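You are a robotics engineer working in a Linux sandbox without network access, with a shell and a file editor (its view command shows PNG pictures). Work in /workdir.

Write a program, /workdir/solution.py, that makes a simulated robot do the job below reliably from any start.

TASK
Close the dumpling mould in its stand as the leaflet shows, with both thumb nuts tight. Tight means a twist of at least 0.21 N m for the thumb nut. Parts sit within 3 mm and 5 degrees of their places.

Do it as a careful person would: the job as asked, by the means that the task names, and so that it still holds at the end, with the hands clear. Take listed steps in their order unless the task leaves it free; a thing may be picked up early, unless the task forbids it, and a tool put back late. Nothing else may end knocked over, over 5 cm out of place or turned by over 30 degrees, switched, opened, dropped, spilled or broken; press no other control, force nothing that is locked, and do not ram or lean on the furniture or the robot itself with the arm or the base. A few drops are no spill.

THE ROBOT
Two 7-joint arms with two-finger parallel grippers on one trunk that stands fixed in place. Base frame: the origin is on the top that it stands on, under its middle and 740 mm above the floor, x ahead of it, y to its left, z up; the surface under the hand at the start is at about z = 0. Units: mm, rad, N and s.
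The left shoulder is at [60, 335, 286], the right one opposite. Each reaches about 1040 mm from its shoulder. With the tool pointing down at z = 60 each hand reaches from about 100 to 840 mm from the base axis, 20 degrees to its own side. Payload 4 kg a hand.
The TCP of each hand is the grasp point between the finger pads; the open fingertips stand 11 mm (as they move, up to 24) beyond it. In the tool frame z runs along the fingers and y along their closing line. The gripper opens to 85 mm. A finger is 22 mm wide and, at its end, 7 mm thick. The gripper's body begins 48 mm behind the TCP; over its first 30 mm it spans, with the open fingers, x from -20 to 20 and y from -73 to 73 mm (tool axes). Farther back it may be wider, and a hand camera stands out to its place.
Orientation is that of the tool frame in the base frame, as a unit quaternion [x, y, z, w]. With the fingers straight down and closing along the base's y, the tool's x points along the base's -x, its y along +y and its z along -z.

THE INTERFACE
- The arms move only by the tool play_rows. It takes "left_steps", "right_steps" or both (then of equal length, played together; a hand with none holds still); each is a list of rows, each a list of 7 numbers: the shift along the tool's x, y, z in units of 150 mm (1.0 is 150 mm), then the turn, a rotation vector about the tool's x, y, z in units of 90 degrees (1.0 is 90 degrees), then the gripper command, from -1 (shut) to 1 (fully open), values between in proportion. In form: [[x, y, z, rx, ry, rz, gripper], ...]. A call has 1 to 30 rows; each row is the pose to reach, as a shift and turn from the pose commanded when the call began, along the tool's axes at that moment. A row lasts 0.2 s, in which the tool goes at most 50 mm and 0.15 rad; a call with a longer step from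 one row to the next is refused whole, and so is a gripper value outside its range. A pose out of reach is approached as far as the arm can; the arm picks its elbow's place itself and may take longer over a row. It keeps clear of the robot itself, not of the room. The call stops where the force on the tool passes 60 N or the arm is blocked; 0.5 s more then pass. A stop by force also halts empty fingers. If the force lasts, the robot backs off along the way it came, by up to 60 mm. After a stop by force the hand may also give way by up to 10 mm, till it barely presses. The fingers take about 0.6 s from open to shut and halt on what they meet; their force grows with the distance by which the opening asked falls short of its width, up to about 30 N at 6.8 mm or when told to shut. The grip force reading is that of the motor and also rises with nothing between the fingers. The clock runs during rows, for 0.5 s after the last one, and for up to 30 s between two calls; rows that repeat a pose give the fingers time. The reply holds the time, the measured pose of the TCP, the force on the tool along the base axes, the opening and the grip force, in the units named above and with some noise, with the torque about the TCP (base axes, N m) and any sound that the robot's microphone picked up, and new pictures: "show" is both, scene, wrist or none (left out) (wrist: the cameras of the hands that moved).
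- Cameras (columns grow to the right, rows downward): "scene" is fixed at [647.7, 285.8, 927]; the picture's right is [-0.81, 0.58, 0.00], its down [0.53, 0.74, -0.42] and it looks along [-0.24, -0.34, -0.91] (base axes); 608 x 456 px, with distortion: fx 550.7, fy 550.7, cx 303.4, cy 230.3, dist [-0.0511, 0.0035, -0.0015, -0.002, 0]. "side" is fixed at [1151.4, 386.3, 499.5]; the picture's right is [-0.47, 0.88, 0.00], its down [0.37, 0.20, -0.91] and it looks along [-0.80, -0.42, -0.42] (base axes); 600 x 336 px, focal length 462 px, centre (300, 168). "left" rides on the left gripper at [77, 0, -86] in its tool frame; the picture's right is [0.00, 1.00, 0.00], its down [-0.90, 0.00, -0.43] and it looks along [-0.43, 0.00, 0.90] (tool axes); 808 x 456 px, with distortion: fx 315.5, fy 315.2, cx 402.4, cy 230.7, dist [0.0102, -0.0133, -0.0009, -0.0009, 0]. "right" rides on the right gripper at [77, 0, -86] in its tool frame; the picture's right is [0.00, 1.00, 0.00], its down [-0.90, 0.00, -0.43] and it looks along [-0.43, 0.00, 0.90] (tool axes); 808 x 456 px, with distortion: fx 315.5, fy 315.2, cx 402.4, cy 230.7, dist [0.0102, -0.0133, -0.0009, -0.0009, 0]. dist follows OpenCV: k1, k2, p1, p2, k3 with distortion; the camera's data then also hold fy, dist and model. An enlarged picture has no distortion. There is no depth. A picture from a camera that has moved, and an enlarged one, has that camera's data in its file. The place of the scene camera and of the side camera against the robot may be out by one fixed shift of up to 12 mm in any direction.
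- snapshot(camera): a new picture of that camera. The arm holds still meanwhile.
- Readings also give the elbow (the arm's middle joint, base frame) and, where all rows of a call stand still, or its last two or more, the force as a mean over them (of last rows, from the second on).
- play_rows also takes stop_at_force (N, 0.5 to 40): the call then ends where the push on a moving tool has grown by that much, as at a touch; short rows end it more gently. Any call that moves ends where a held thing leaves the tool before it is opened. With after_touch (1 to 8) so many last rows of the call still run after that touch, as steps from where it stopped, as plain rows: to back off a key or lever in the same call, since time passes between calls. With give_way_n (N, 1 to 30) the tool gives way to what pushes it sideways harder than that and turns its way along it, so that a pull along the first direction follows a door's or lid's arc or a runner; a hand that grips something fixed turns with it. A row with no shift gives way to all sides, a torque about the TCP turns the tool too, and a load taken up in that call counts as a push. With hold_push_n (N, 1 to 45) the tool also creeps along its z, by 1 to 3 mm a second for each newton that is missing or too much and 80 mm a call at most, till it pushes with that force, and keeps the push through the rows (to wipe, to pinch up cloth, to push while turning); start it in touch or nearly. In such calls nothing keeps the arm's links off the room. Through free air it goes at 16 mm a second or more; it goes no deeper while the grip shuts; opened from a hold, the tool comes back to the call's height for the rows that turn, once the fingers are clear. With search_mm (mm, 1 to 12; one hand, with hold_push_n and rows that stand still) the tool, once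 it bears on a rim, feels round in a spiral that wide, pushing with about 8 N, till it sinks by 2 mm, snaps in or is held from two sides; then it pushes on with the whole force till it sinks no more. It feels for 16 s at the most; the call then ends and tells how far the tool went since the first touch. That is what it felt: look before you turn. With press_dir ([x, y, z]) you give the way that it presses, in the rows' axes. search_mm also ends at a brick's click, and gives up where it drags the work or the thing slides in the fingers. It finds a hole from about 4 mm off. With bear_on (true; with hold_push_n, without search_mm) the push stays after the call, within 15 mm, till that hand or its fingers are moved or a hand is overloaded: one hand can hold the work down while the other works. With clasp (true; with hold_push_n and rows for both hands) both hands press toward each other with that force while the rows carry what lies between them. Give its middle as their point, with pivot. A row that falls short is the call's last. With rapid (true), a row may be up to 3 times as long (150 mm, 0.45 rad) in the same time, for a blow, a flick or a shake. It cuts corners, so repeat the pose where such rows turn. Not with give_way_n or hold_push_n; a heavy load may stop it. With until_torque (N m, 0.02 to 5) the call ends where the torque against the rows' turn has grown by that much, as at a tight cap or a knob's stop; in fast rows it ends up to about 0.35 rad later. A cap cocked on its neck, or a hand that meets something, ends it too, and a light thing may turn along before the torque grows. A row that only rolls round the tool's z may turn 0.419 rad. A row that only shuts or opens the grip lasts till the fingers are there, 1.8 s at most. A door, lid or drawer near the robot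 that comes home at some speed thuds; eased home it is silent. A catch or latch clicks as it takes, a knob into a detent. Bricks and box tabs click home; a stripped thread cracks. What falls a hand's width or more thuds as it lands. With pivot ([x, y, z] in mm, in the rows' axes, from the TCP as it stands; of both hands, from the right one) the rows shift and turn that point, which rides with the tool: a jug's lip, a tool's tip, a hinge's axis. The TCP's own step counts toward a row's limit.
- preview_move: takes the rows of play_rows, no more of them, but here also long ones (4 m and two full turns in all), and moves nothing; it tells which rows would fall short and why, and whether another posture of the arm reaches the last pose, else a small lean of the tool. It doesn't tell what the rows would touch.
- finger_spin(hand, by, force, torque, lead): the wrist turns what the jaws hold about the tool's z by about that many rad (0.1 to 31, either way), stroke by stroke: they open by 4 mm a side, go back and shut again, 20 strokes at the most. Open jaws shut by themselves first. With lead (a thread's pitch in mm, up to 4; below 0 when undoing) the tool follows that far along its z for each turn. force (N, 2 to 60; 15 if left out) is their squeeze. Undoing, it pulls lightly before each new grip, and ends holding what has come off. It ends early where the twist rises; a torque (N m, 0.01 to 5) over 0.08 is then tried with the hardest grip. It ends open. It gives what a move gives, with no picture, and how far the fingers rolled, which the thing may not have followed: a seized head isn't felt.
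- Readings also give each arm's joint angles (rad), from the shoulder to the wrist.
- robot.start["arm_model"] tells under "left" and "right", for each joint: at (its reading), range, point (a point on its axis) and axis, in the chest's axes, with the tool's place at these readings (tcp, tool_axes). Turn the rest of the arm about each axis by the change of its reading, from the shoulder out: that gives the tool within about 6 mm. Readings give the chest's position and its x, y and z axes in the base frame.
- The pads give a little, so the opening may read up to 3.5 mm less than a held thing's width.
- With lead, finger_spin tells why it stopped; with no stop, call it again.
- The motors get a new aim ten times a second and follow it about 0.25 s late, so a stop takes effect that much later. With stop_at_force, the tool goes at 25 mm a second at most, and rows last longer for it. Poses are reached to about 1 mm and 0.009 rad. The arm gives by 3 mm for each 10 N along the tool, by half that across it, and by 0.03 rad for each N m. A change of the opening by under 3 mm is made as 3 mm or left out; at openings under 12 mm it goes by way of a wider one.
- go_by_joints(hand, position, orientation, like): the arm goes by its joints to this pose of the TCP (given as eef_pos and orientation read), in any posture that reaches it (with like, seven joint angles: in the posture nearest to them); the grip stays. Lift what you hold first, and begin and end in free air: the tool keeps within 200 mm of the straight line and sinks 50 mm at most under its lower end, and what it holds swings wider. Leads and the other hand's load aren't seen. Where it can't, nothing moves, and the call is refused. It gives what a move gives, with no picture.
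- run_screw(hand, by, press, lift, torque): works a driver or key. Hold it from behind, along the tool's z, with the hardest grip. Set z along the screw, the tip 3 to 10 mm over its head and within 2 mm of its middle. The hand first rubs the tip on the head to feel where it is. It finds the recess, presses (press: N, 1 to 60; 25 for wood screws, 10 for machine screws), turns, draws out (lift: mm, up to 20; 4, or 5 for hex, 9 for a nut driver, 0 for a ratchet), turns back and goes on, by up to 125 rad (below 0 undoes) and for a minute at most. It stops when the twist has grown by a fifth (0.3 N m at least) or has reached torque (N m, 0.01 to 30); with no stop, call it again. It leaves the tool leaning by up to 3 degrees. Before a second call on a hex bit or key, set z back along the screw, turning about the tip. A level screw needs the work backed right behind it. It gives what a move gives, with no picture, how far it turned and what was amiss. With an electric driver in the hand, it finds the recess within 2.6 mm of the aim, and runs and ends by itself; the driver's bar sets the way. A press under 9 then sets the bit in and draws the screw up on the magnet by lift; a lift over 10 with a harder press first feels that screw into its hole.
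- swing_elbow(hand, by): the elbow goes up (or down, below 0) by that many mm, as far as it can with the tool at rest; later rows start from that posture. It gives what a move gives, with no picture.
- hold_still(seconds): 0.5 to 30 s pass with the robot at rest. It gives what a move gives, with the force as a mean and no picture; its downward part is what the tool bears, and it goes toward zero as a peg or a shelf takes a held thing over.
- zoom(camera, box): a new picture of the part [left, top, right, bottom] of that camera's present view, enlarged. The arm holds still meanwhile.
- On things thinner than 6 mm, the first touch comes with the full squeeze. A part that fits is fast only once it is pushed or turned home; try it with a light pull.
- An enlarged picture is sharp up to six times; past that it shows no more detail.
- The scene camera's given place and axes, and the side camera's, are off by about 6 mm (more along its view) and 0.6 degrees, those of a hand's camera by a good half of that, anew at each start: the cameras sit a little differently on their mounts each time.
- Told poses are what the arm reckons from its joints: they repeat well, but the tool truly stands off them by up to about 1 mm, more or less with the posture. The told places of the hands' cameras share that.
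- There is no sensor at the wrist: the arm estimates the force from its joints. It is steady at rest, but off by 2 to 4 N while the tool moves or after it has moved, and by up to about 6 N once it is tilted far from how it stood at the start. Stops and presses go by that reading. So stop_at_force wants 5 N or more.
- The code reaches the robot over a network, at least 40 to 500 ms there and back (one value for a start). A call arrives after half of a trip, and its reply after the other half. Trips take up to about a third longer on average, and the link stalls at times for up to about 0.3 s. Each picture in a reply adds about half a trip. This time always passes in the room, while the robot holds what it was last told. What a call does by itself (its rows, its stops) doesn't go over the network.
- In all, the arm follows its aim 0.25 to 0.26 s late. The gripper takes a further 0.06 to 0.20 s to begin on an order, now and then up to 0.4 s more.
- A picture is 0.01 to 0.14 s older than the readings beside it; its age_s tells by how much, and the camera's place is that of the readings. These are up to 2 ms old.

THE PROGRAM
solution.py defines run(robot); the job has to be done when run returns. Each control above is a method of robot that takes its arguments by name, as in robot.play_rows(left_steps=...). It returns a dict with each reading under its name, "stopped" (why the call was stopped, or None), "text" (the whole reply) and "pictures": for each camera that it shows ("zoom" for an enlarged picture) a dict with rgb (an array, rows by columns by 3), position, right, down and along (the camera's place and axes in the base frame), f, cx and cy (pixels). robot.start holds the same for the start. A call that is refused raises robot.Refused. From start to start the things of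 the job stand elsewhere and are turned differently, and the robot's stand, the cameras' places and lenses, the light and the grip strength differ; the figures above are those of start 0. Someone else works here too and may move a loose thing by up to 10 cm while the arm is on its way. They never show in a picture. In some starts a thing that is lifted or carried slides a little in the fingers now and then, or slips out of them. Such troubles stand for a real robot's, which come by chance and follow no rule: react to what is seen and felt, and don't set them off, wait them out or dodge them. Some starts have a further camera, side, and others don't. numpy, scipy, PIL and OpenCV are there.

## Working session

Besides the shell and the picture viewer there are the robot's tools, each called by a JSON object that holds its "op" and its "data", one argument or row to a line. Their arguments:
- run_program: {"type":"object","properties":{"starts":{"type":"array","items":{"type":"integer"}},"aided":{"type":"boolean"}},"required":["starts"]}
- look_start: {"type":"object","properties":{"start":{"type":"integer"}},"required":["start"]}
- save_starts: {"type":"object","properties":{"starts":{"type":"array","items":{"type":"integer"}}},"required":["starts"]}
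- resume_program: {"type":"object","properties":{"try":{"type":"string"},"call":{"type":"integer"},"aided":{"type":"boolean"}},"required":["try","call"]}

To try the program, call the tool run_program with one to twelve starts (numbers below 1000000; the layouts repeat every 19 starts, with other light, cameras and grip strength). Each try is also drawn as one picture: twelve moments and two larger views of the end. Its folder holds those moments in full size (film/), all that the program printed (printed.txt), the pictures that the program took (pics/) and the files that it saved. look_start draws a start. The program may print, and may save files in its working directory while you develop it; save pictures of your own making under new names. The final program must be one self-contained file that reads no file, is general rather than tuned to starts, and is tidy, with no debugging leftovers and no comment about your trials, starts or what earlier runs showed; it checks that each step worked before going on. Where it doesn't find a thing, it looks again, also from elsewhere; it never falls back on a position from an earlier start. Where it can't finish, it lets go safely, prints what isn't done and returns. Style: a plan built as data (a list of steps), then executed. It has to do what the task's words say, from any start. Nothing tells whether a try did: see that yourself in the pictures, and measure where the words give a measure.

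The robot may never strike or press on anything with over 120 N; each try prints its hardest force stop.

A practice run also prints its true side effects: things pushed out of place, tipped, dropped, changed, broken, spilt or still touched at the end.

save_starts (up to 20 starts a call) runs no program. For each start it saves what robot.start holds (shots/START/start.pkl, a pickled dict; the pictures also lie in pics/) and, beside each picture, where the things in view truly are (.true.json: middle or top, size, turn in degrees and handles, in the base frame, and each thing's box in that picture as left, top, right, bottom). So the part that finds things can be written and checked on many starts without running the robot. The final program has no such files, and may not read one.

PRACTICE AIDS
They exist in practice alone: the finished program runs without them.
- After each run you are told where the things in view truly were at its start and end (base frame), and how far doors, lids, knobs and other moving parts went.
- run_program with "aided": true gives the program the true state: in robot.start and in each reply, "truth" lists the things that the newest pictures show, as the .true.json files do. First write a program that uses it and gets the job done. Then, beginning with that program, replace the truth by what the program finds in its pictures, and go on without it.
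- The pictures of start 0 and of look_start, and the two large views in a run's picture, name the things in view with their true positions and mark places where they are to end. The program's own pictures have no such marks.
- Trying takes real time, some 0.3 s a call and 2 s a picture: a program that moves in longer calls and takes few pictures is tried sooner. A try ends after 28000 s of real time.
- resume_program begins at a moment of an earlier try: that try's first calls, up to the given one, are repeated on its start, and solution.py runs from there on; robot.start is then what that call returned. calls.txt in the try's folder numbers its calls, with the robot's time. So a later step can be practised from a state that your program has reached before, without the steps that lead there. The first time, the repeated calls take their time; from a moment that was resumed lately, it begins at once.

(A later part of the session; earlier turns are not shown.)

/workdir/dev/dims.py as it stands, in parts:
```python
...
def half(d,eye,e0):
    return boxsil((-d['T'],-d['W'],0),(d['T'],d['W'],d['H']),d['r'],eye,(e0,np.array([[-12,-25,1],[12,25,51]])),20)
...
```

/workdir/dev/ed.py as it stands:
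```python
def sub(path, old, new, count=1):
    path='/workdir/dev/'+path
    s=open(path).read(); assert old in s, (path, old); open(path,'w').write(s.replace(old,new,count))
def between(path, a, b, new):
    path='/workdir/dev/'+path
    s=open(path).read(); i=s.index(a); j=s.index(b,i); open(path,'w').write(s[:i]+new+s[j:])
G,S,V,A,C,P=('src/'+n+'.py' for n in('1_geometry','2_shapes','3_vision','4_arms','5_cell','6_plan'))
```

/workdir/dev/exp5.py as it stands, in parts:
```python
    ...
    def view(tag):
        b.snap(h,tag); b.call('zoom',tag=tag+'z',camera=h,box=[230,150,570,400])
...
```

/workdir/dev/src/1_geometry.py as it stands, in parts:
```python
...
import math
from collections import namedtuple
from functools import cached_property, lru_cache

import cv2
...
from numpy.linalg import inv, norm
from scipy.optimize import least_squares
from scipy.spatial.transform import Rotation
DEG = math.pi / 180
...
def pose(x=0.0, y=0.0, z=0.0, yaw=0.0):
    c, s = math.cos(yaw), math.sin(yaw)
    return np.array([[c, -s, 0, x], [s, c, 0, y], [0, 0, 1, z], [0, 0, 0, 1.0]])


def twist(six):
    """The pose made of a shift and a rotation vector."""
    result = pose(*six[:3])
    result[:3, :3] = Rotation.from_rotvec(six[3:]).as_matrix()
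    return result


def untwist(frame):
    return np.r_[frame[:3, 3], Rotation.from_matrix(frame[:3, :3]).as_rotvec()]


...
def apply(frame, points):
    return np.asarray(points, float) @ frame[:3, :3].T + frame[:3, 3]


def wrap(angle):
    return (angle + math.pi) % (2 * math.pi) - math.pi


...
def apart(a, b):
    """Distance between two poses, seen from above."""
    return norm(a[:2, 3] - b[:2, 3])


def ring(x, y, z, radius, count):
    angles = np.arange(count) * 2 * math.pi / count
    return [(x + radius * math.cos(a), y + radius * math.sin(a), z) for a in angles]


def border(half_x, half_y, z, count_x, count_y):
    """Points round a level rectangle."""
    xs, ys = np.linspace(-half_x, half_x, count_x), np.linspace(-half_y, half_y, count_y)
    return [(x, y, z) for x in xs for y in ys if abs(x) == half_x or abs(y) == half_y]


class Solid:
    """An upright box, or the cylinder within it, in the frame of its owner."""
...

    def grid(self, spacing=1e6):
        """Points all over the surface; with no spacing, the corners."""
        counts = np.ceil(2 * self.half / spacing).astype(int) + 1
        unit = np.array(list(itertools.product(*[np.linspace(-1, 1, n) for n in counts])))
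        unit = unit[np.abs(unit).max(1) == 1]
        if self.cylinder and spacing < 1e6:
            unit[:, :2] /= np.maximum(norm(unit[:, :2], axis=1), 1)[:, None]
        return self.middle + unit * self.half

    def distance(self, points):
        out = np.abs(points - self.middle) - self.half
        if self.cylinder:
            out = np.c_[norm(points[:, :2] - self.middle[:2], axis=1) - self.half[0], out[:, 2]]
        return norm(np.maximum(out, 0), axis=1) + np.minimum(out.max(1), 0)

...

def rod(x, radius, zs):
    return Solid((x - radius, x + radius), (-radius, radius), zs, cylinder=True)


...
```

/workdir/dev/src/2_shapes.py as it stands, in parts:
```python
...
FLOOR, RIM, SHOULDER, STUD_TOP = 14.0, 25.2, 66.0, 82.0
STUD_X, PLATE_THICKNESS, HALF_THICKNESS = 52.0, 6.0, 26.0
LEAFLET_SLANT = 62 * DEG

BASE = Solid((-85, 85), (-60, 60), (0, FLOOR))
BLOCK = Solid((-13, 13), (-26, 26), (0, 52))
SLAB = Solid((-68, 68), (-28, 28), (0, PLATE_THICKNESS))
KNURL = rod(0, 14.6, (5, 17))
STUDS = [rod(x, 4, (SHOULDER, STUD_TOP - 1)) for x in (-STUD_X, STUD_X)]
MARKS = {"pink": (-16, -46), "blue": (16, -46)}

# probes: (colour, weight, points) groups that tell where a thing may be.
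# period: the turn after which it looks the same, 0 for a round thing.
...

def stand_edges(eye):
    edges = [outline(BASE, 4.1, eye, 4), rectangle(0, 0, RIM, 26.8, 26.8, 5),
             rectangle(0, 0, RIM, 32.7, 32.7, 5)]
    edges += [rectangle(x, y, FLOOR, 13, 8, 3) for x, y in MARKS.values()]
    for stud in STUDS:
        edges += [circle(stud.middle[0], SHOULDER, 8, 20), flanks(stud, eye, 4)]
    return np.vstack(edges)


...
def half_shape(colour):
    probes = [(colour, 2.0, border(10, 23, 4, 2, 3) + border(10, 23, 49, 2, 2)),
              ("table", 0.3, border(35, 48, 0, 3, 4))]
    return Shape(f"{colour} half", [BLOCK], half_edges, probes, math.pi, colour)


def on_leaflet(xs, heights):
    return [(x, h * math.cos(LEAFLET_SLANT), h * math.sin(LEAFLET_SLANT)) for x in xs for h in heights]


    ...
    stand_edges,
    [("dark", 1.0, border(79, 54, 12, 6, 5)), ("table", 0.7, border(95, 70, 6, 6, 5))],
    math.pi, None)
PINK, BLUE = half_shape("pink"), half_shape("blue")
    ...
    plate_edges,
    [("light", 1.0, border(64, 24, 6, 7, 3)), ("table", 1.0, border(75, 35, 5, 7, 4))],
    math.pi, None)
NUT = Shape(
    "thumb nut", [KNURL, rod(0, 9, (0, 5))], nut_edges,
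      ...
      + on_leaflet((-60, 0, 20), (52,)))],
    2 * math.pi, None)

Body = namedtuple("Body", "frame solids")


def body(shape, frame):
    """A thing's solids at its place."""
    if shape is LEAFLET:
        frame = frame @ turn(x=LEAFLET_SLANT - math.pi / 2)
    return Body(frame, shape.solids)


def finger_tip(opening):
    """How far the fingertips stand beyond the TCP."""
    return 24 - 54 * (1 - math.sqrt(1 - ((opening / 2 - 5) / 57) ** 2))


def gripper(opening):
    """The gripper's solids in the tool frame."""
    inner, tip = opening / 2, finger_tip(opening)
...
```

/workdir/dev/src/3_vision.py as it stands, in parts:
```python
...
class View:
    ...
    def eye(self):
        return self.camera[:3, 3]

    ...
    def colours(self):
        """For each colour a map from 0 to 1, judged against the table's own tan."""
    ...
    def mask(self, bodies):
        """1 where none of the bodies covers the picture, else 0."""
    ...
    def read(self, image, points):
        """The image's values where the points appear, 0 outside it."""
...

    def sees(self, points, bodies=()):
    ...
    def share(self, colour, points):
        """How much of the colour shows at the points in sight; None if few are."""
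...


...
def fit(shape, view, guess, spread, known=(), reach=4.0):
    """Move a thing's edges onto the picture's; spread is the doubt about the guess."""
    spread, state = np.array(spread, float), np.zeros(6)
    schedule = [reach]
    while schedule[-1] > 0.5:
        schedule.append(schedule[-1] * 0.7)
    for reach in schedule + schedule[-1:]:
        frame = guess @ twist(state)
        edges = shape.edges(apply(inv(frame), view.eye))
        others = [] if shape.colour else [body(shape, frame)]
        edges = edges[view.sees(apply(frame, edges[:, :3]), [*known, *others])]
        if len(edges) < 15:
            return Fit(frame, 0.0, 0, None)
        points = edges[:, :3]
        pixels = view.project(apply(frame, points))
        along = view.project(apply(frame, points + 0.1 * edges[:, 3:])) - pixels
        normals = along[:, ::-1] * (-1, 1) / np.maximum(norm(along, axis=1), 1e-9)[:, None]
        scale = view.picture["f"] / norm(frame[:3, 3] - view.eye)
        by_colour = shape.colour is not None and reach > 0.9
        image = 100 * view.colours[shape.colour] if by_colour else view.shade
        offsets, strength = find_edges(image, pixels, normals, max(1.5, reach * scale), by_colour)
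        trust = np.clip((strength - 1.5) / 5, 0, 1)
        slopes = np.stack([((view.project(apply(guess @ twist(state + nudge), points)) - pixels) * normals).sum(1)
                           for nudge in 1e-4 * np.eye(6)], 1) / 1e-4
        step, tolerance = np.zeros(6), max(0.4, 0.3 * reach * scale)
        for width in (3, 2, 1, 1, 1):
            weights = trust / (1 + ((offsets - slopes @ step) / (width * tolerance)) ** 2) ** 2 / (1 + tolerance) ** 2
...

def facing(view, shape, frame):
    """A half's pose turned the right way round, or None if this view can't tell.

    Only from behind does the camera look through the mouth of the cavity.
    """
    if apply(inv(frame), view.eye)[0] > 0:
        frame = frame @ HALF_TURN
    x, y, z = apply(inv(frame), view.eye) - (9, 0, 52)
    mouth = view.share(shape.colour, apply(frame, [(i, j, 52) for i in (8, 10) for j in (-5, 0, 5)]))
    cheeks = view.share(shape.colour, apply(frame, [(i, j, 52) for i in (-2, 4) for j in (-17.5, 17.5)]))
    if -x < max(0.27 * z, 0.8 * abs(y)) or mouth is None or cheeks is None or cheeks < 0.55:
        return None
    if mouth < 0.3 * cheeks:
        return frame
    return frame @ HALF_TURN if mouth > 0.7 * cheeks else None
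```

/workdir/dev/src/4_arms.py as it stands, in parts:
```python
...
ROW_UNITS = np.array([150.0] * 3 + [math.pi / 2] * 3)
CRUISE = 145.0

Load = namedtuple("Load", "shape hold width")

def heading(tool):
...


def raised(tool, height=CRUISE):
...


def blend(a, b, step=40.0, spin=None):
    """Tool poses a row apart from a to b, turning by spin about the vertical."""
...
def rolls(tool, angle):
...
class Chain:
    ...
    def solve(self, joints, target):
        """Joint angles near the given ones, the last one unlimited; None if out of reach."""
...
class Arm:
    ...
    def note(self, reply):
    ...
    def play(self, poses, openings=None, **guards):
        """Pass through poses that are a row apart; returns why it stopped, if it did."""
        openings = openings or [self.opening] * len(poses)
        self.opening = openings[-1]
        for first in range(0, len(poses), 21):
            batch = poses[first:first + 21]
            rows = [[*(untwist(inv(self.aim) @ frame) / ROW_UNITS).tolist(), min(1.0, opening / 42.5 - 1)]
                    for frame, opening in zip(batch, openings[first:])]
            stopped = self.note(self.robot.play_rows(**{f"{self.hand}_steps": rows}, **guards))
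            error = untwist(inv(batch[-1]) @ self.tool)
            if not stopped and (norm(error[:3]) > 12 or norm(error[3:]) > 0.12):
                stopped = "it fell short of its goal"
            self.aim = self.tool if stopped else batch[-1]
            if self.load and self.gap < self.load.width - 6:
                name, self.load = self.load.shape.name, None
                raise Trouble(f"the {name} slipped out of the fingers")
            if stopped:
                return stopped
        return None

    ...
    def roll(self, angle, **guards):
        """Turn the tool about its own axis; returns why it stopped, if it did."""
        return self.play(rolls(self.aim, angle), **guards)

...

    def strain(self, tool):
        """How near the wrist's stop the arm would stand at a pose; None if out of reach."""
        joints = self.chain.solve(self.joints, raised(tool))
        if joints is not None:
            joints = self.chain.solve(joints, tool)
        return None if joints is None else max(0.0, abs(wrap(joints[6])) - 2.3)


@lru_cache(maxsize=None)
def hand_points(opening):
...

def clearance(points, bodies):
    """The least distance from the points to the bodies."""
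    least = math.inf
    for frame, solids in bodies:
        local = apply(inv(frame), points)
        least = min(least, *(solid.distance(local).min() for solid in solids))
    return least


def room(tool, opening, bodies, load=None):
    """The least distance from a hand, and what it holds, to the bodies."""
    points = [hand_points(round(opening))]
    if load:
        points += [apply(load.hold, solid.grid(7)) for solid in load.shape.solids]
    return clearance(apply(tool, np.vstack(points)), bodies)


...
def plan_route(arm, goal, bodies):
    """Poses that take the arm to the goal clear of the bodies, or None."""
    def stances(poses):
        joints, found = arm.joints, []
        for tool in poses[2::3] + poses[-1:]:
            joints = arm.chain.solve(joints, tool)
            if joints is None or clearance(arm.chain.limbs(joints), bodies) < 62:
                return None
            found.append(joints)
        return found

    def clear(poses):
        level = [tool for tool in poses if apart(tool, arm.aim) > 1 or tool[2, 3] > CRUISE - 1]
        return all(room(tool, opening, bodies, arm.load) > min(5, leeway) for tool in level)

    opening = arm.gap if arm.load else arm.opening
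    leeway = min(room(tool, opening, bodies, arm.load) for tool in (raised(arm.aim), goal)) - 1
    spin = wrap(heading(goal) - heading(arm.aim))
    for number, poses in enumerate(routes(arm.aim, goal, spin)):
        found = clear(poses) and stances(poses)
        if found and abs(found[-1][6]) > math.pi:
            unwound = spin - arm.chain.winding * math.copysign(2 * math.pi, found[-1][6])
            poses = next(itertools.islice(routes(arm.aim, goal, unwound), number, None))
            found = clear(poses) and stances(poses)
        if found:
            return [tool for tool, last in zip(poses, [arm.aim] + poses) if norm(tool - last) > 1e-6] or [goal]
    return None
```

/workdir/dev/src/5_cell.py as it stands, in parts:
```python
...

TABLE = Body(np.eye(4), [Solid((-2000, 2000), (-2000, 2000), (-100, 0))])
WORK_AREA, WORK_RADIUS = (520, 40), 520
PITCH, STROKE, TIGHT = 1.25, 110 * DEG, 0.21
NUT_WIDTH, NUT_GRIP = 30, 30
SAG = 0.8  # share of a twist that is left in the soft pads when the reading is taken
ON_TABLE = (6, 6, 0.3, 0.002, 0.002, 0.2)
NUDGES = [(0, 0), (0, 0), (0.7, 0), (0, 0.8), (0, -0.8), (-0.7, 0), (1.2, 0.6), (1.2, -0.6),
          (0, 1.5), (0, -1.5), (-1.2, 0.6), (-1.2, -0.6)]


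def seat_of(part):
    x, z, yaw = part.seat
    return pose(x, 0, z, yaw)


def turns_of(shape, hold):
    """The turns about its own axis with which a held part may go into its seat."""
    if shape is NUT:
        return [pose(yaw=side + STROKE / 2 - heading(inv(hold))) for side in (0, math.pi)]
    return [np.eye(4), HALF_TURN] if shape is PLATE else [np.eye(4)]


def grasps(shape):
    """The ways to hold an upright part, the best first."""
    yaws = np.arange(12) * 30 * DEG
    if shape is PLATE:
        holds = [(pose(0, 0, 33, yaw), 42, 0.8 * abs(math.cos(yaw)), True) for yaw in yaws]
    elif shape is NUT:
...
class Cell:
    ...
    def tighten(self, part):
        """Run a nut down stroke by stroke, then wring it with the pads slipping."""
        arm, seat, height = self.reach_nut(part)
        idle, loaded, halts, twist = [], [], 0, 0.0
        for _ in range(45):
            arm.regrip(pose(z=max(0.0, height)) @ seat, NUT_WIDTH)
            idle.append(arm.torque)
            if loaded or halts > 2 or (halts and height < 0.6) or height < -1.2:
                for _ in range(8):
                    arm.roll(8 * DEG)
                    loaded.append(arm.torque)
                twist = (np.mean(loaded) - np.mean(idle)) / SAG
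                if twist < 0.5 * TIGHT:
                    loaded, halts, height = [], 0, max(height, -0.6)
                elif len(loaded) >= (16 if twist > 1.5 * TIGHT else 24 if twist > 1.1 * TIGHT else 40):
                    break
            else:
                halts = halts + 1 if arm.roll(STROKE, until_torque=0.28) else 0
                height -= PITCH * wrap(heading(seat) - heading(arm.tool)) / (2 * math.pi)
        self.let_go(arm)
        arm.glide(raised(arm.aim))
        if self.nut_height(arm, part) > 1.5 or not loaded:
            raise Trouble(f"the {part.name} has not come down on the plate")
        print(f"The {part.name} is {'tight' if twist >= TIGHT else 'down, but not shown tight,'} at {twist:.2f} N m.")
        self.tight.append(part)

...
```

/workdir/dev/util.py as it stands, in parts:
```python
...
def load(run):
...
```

```bash
cd /workdir/dev; cp -r src src_v1; cat > e1.py <<'EOF'
from ed import *
sub(G,'''from collections import namedtuple
from functools''','''from collections import namedtuple
from dataclasses import dataclass
from functools''')
sub(G,'''from scipy.optimize''','''from scipy.ndimage import gaussian_filter
from scipy.optimize''')
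sub(G,'''    def grid(self, spacing=1e6):
        """Points all over the surface; with no spacing, the corners."""
''','''    def grown(self, margin):
        return Solid(*zip(self.low - margin, self.high + margin), self.cylinder)

    @cached_property
    def corners(self):
        if self.cylinder:
            return np.vstack([ring(*self.middle[:2], z, self.half[0], 20) for z in (self.low[2], self.high[2])])
        return np.array(list(itertools.product(*zip(self.low, self.high))))

    def grid(self, spacing):
        """Points all over the surface."""
''')
sub(G,"if self.cylinder and spacing < 1e6:","if self.cylinder:")
sub(G,'''def rod(x, radius, zs):''','''Body = namedtuple("Body", "frame solids")


def grown(bodies, margin):
    return [Body(frame, [solid.grown(margin) for solid in solids]) for frame, solids in bodies]


def clearance(points, bodies):
    """The least distance from the points to the bodies."""
    least = math.inf
    for frame, solids in bodies:
        local = apply(inv(frame), points)
        least = min(least, *(solid.distance(local).min() for solid in solids))
    return least


def rod(x, radius, zs):''')
between(A,"def clearance(points","def room(","")

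between(S,"# probes: (colour","def stand_edges",'''TABLE = Body(np.eye(4), [Solid((-2000, 2000), (-2000, 2000), (-100, 0))])

# A way to pinch a part: the point between the pads with the turn of the hand, the part's width
# there, how far the fingertips go beyond the point, and whether it can be seated when held so.
Pinch = namedtuple("Pinch", "frame width reach cost seats")


@dataclass(frozen=True, eq=False)
class Shape:
    """What is known beforehand about a kind of thing."""

    name: str
    solids: list        # the room that it takes up, its main solid first
    edges: callable     # its edges as seen from a point
    probes: list        # (colour, weight, points) groups that tell where it may stand
    period: float       # the turn after which it looks the same, 0 for a round thing
    colour: str = None
    figure: list = ()   # solids that make up its silhouette
    pinches: list = ()
    is_half: bool = False

    @cached_property
    def points(self):
        return np.vstack([solid.grid(7) for solid in self.solids])


''')
between(S,"    return Shape(f\"{colour} half\"","def on_leaflet",'''    figure = [Solid((-13, -1), (-26, 26), (0, 52)), Solid((-13, 13), (-26, 26), (0, 24))]
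    figure += [Solid((-13, x), (side * y, side * 26), (0, 52)) for x, y in ((5, 10), (13, 15)) for side in (-1, 1)]
    pinches = [Pinch(pose(0, 0, 26, yaw), 52, 6, 0, True) for yaw in CLOCK[::6]]
    pinches += [Pinch(pose(0, y, 26, yaw), 27, 9, 1.5, False) for y in (-14, 14) for yaw in CLOCK[3::6]]
    return Shape(f"{colour} half", [BLOCK], half_edges, probes, math.pi, colour, figure, pinches, is_half=True)


''')
sub(S,"LEAFLET_SLANT = 62 * DEG\n","LEAFLET_SLANT = 62 * DEG\nNUT_WIDTH = 30\nCLOCK = np.arange(12) * 30 * DEG\n")
sub(S,'''border(95, 70, 6, 6, 5))],
    math.pi, None)''','''border(95, 70, 6, 6, 5))],
    math.pi)''')
sub(S,'''border(75, 35, 5, 7, 4))],
    math.pi, None)''','''border(75, 35, 5, 7, 4))],
    math.pi, "light", [SLAB, rod(0, 21, (0, 32))],
    [Pinch(pose(0, 0, 21, yaw), 42, 10, 0.8 * abs(math.cos(yaw)), True) for yaw in CLOCK])''')
sub(S,'''    0, None)''','''    0, "brass", [KNURL, rod(0, 9, (0, 5))],
    [Pinch(pose(0, 0, 11, yaw), NUT_WIDTH, 4, 0, True) for yaw in CLOCK])''')
sub(S,'''    2 * math.pi, None)

Body = namedtuple("Body", "frame solids")
''','''    2 * math.pi)
''')
sub(S,'''MARKS = {"pink": (-16, -46), "blue": (16, -46)}
''','''MARKS = {"pink": (-16, -46), "blue": (16, -46)}
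POSTS = [rod(x, 8, (FLOOR, STUD_TOP)) for x in (-STUD_X, STUD_X)]
''')

sub(V,"others = [] if shape.colour else [body(shape, frame)]","others = [] if shape.is_half else [body(shape, frame)]")
sub(V,"by_colour = shape.colour is not None and reach > 0.9","by_colour = shape.is_half and reach > 0.9")
s=open('/workdir/dev/'+V).read()
s=s[:s.index("def facing(")]+'''def shows_mouth(view, shape, frame):
    """Whether the camera, from behind a half with this pose, looks through the mouth of its cavity."""
    x, y, z = apply(inv(frame), view.eye) - (9, 0, 52)
    mouth = view.share(shape.colour, apply(frame, [(i, j, 52) for i in (8, 10) for j in (-5, 0, 5)]))
    cheeks = view.share(shape.colour, apply(frame, [(i, j, 52) for i in (-2, 4) for j in (-17.5, 17.5)]))
    if -x < max(0.27 * z, 0.8 * abs(y)) or mouth is None or cheeks is None:
        return False
    return cheeks > 0.55 and mouth < 0.3 * cheeks


def blot(shape, views, around, radius, heights, alike):
    """The point (share, xyz) round which most of a part's colour shows, leaving out what looks alike."""
    axis = np.arange(-radius, radius + 1, 4.0)
    points = np.stack(np.meshgrid(around[0] + axis, around[1] + axis, heights, indexing="ij"), -1)
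    votes = np.mean([view.read(view.colours[shape.colour] * view.mask([*view.blockers, *alike]),
                               points.reshape(len(axis), -1, 3)) for view in views], 0)
    votes = gaussian_filter(votes.reshape(points.shape[:3]) ** 2, shape.solids[0].half[1] / 8)
    at = np.unravel_index(votes.argmax(), votes.shape)
    return float(votes[at]), points[at]


class Silhouette:
    """What a picture shows of a part's colour, laid out on the level plane through its middle."""

    SIZE = 141

    def __init__(self, view, shape, middle, known, alike):
        self.eye, self.middle = view.eye, middle
        self.cell = 3.2 * norm(shape.solids[0].half) / self.SIZE
        axis = (np.arange(self.SIZE) - self.SIZE // 2) * self.cell
        points = middle + np.stack(np.meshgrid(axis, axis, 0), -1)[:, :, 0]
        self.weight = view.read(view.mask(alike), points)
        self.weight *= view.sees(points.reshape(-1, 3), known).reshape(self.weight.shape)
        self.colour = self.weight * view.read(view.colours[shape.colour], points)
        self.area = self.colour.sum()

    def compare(self, hulls):
        """The areas that the picture and the hulls both cover, and that either covers."""
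        cover = np.zeros_like(self.weight)
        for hull in hulls:
            rays = hull - self.eye
            flat = self.eye + rays * (self.middle[2] - self.eye[2]) / np.minimum(rays[:, 2:], -5) - self.middle
            corners = 16 * (flat[:, :2] / self.cell + self.SIZE // 2)
            cv2.fillConvexPoly(cover, cv2.convexHull(corners.astype(np.int32)), 1, shift=4)
        both = np.vdot(cover, self.colour)
        return both, self.area + np.vdot(cover, self.weight) - both


def overlap(shape, frame, silhouettes):
    """How well a part's pose agrees with the silhouettes, from 0 to 1."""
    hulls = [apply(frame, solid.corners) for solid in shape.figure]
    both, either = np.sum([silhouette.compare(hulls) for silhouette in silhouettes], 0)
    return float(both / max(either, 1.0))


def locate(shape, silhouettes, supports):
    """The (overlap, pose) of a part that may lie any way up, on one of the supports."""
    main = shape.solids[0]
    foot, levers = pose(*-main.middle), np.r_[1, 1, 1, [1.3 / norm(main.half)] * 3]
    cube = [twist([0, 0, 0, *vector]) for vector in Rotation.create_group("O").as_rotvec()]

    def polish(score, frame, size):
        for nudge in np.vstack([np.diag(size * levers), np.diag(-size * levers)] * 2):
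            trial = twist(nudge) @ frame
            trial[:3, 3] = frame[:3, 3] + nudge[:3]
            score, frame = max((score, frame), rate(trial), key=lambda pair: pair[0])
        return score, frame

    def rate(frame):
        return overlap(shape, frame @ foot, silhouettes), frame

    def winnow(frames, rounds):
        rated = [rate(frame) for frame in frames]
        for count, size in rounds:
            rated = [polish(*pair, size) for pair in sorted(rated, key=lambda pair: -pair[0])[:count]]
        return rated

    turns = [pose(yaw=k * 22.5 * DEG) @ side for k in range(4) for side in cube]
    turns += [twist([0, 0, 0, *vector]) for vector in Rotation.random(200, random_state=0).as_rotvec()]
    rough = winnow([pose(*silhouettes[0].middle) @ way for way in turns], ((48, 5), (24, 3), (10, 2), (5, 1)))
    best = max(rough, key=lambda pair: pair[0])[1]
    twins = winnow([best @ side for side in cube], ((8, 2), (8, 1), (8, 0.5)))
    score, best = max(twins, key=lambda pair: pair[0] - 0.01 * min(
        5, abs(clearance(apply(pair[1] @ foot, shape.points), supports))))
    return score, best @ foot


'''
open('/workdir/dev/'+V,'w').write(s)

# ---- arms
sub(A,'''Load = namedtuple("Load", "shape hold width")''','''# hold: the part's pose in the tool frame; rest: its pose when it is set down at the origin.
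Load = namedtuple("Load", "shape hold width rest")''')
between(A,"            stopped = self.note(self.robot.play_rows(**{f\"{self.hand}_steps\": rows}, **guards))","            if self.load and self.gap",'''            reply = self.robot.play_rows(**{f"{self.hand}_steps": rows}, **guards)
            stopped = self.note(reply)
            self.aim = self.tool if stopped else batch[-1]
            error = untwist(inv(self.aim) @ self.tool)
            if norm(error[:3]) > 12 or norm(error[3:]) > 0.12:
                stopped = "it fell short of its goal"
                if "out of reach" in reply["text"]:
                    self.aim = self.tool
''')
sub(A,'''        """Turn the tool about its own axis; returns why it stopped, if it did."""
        return self.play(rolls(self.aim, angle), **guards)''','''        """Turn the tool about its own axis, as far as the wrist allows; returns why it stopped, if it did."""
        leeway = self.chain.limits[6, 1] + self.chain.winding * self.joints[6] - 0.1
        return self.play(rolls(self.aim, np.clip(leeway, 0, angle)), **guards)''')
between(A,"    def strain(self","@lru_cache",'''    def strain(self, tool, sweep=0.0):
        """How near the wrist's stop the arm would come, rolling by sweep about a pose; None if out of reach."""
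        joints = self.chain.solve(self.joints, raised(tool))
        if joints is not None:
            joints = self.chain.solve(joints, tool)
        return None if joints is None else max(0.0, abs(wrap(joints[6])) + sweep - 2.3)


''')
sub(A,'''        points += [apply(load.hold, solid.grid(7)) for solid in load.shape.solids]''','''        points.append(apply(load.hold, load.shape.points))''')
between(A,"    def clear(poses):","    spin = wrap(heading(goal)",'''    def clear(poses):
        level = [tool for tool in poses if apart(tool, arm.aim) > 1 and apart(tool, goal) > 1 or tool[2, 3] > CRUISE - 1]
        return all(room(tool, opening, [thing], arm.load) > need for tool in level for thing, need in margins)

    opening, ends = arm.gap if arm.load else arm.opening, (raised(arm.aim), raised(goal))
    margins = [(thing, min(WIDE_BERTH, *(room(tool, opening, [thing], arm.load) - 3 for tool in ends)))
               for thing in bodies]
''')
sub(A,"CRUISE = 145.0\n","CRUISE, WIDE_BERTH, BERTH = 145.0, 25.0, 16.0\n")
s=open('/workdir/dev/'+A).read().rstrip('\n')+'''


def lowered(arm, route, bodies):
    """The same way with the load carried no higher than it needs to be."""
    def sunk(tool):
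        while True:
            lower = pose(z=-8) @ tool
            if (room(lower, arm.gap, [TABLE], arm.load) < WIDE_BERTH
                    or room(lower, arm.gap, bodies, arm.load) < BERTH):
                return tool[2, 3]
            tool = lower

    level = [tool for tool in [arm.aim, *route] if tool[2, 3] > CRUISE - 1]
    level = level[:1] + [tool for a, b in zip(level, level[1:]) for tool in blend(a, b, 21)]
    heights = [sunk(tool) for tool in level]
    stops = [pose(z=max(heights[max(0, k - 1):k + 2]) - tool[2, 3]) @ tool for k, tool in enumerate(level)]
    return [tool for a, b in zip([arm.aim, *stops], [*stops, route[-1]]) for tool in blend(a, b)]


'''
open('/workdir/dev/'+A,'w').write(s)
EOF
python3 e1.py; grep -n "clear(poses)" -A3 src/4_arms.py | head
```

```text
206:    def clear(poses):
207-        level = [tool for tool in poses if apart(tool, arm.aim) > 1 and apart(tool, goal) > 1 or tool[2, 3] > CRUISE - 1]
208-        return all(room(tool, opening, [thing], arm.load) > need for tool in level for thing, need in margins)
209-
--
215:        found = clear(poses) and stances(poses)
216-        if found and abs(found[-1][6]) > math.pi:
217-            unwound = spin - arm.chain.winding * math.copysign(2 * math.pi, found[-1][6])
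218-            poses = next(itertools.islice(routes(arm.aim, goal, unwound), number, None))
219:            found = clear(poses) and stances(poses)
```

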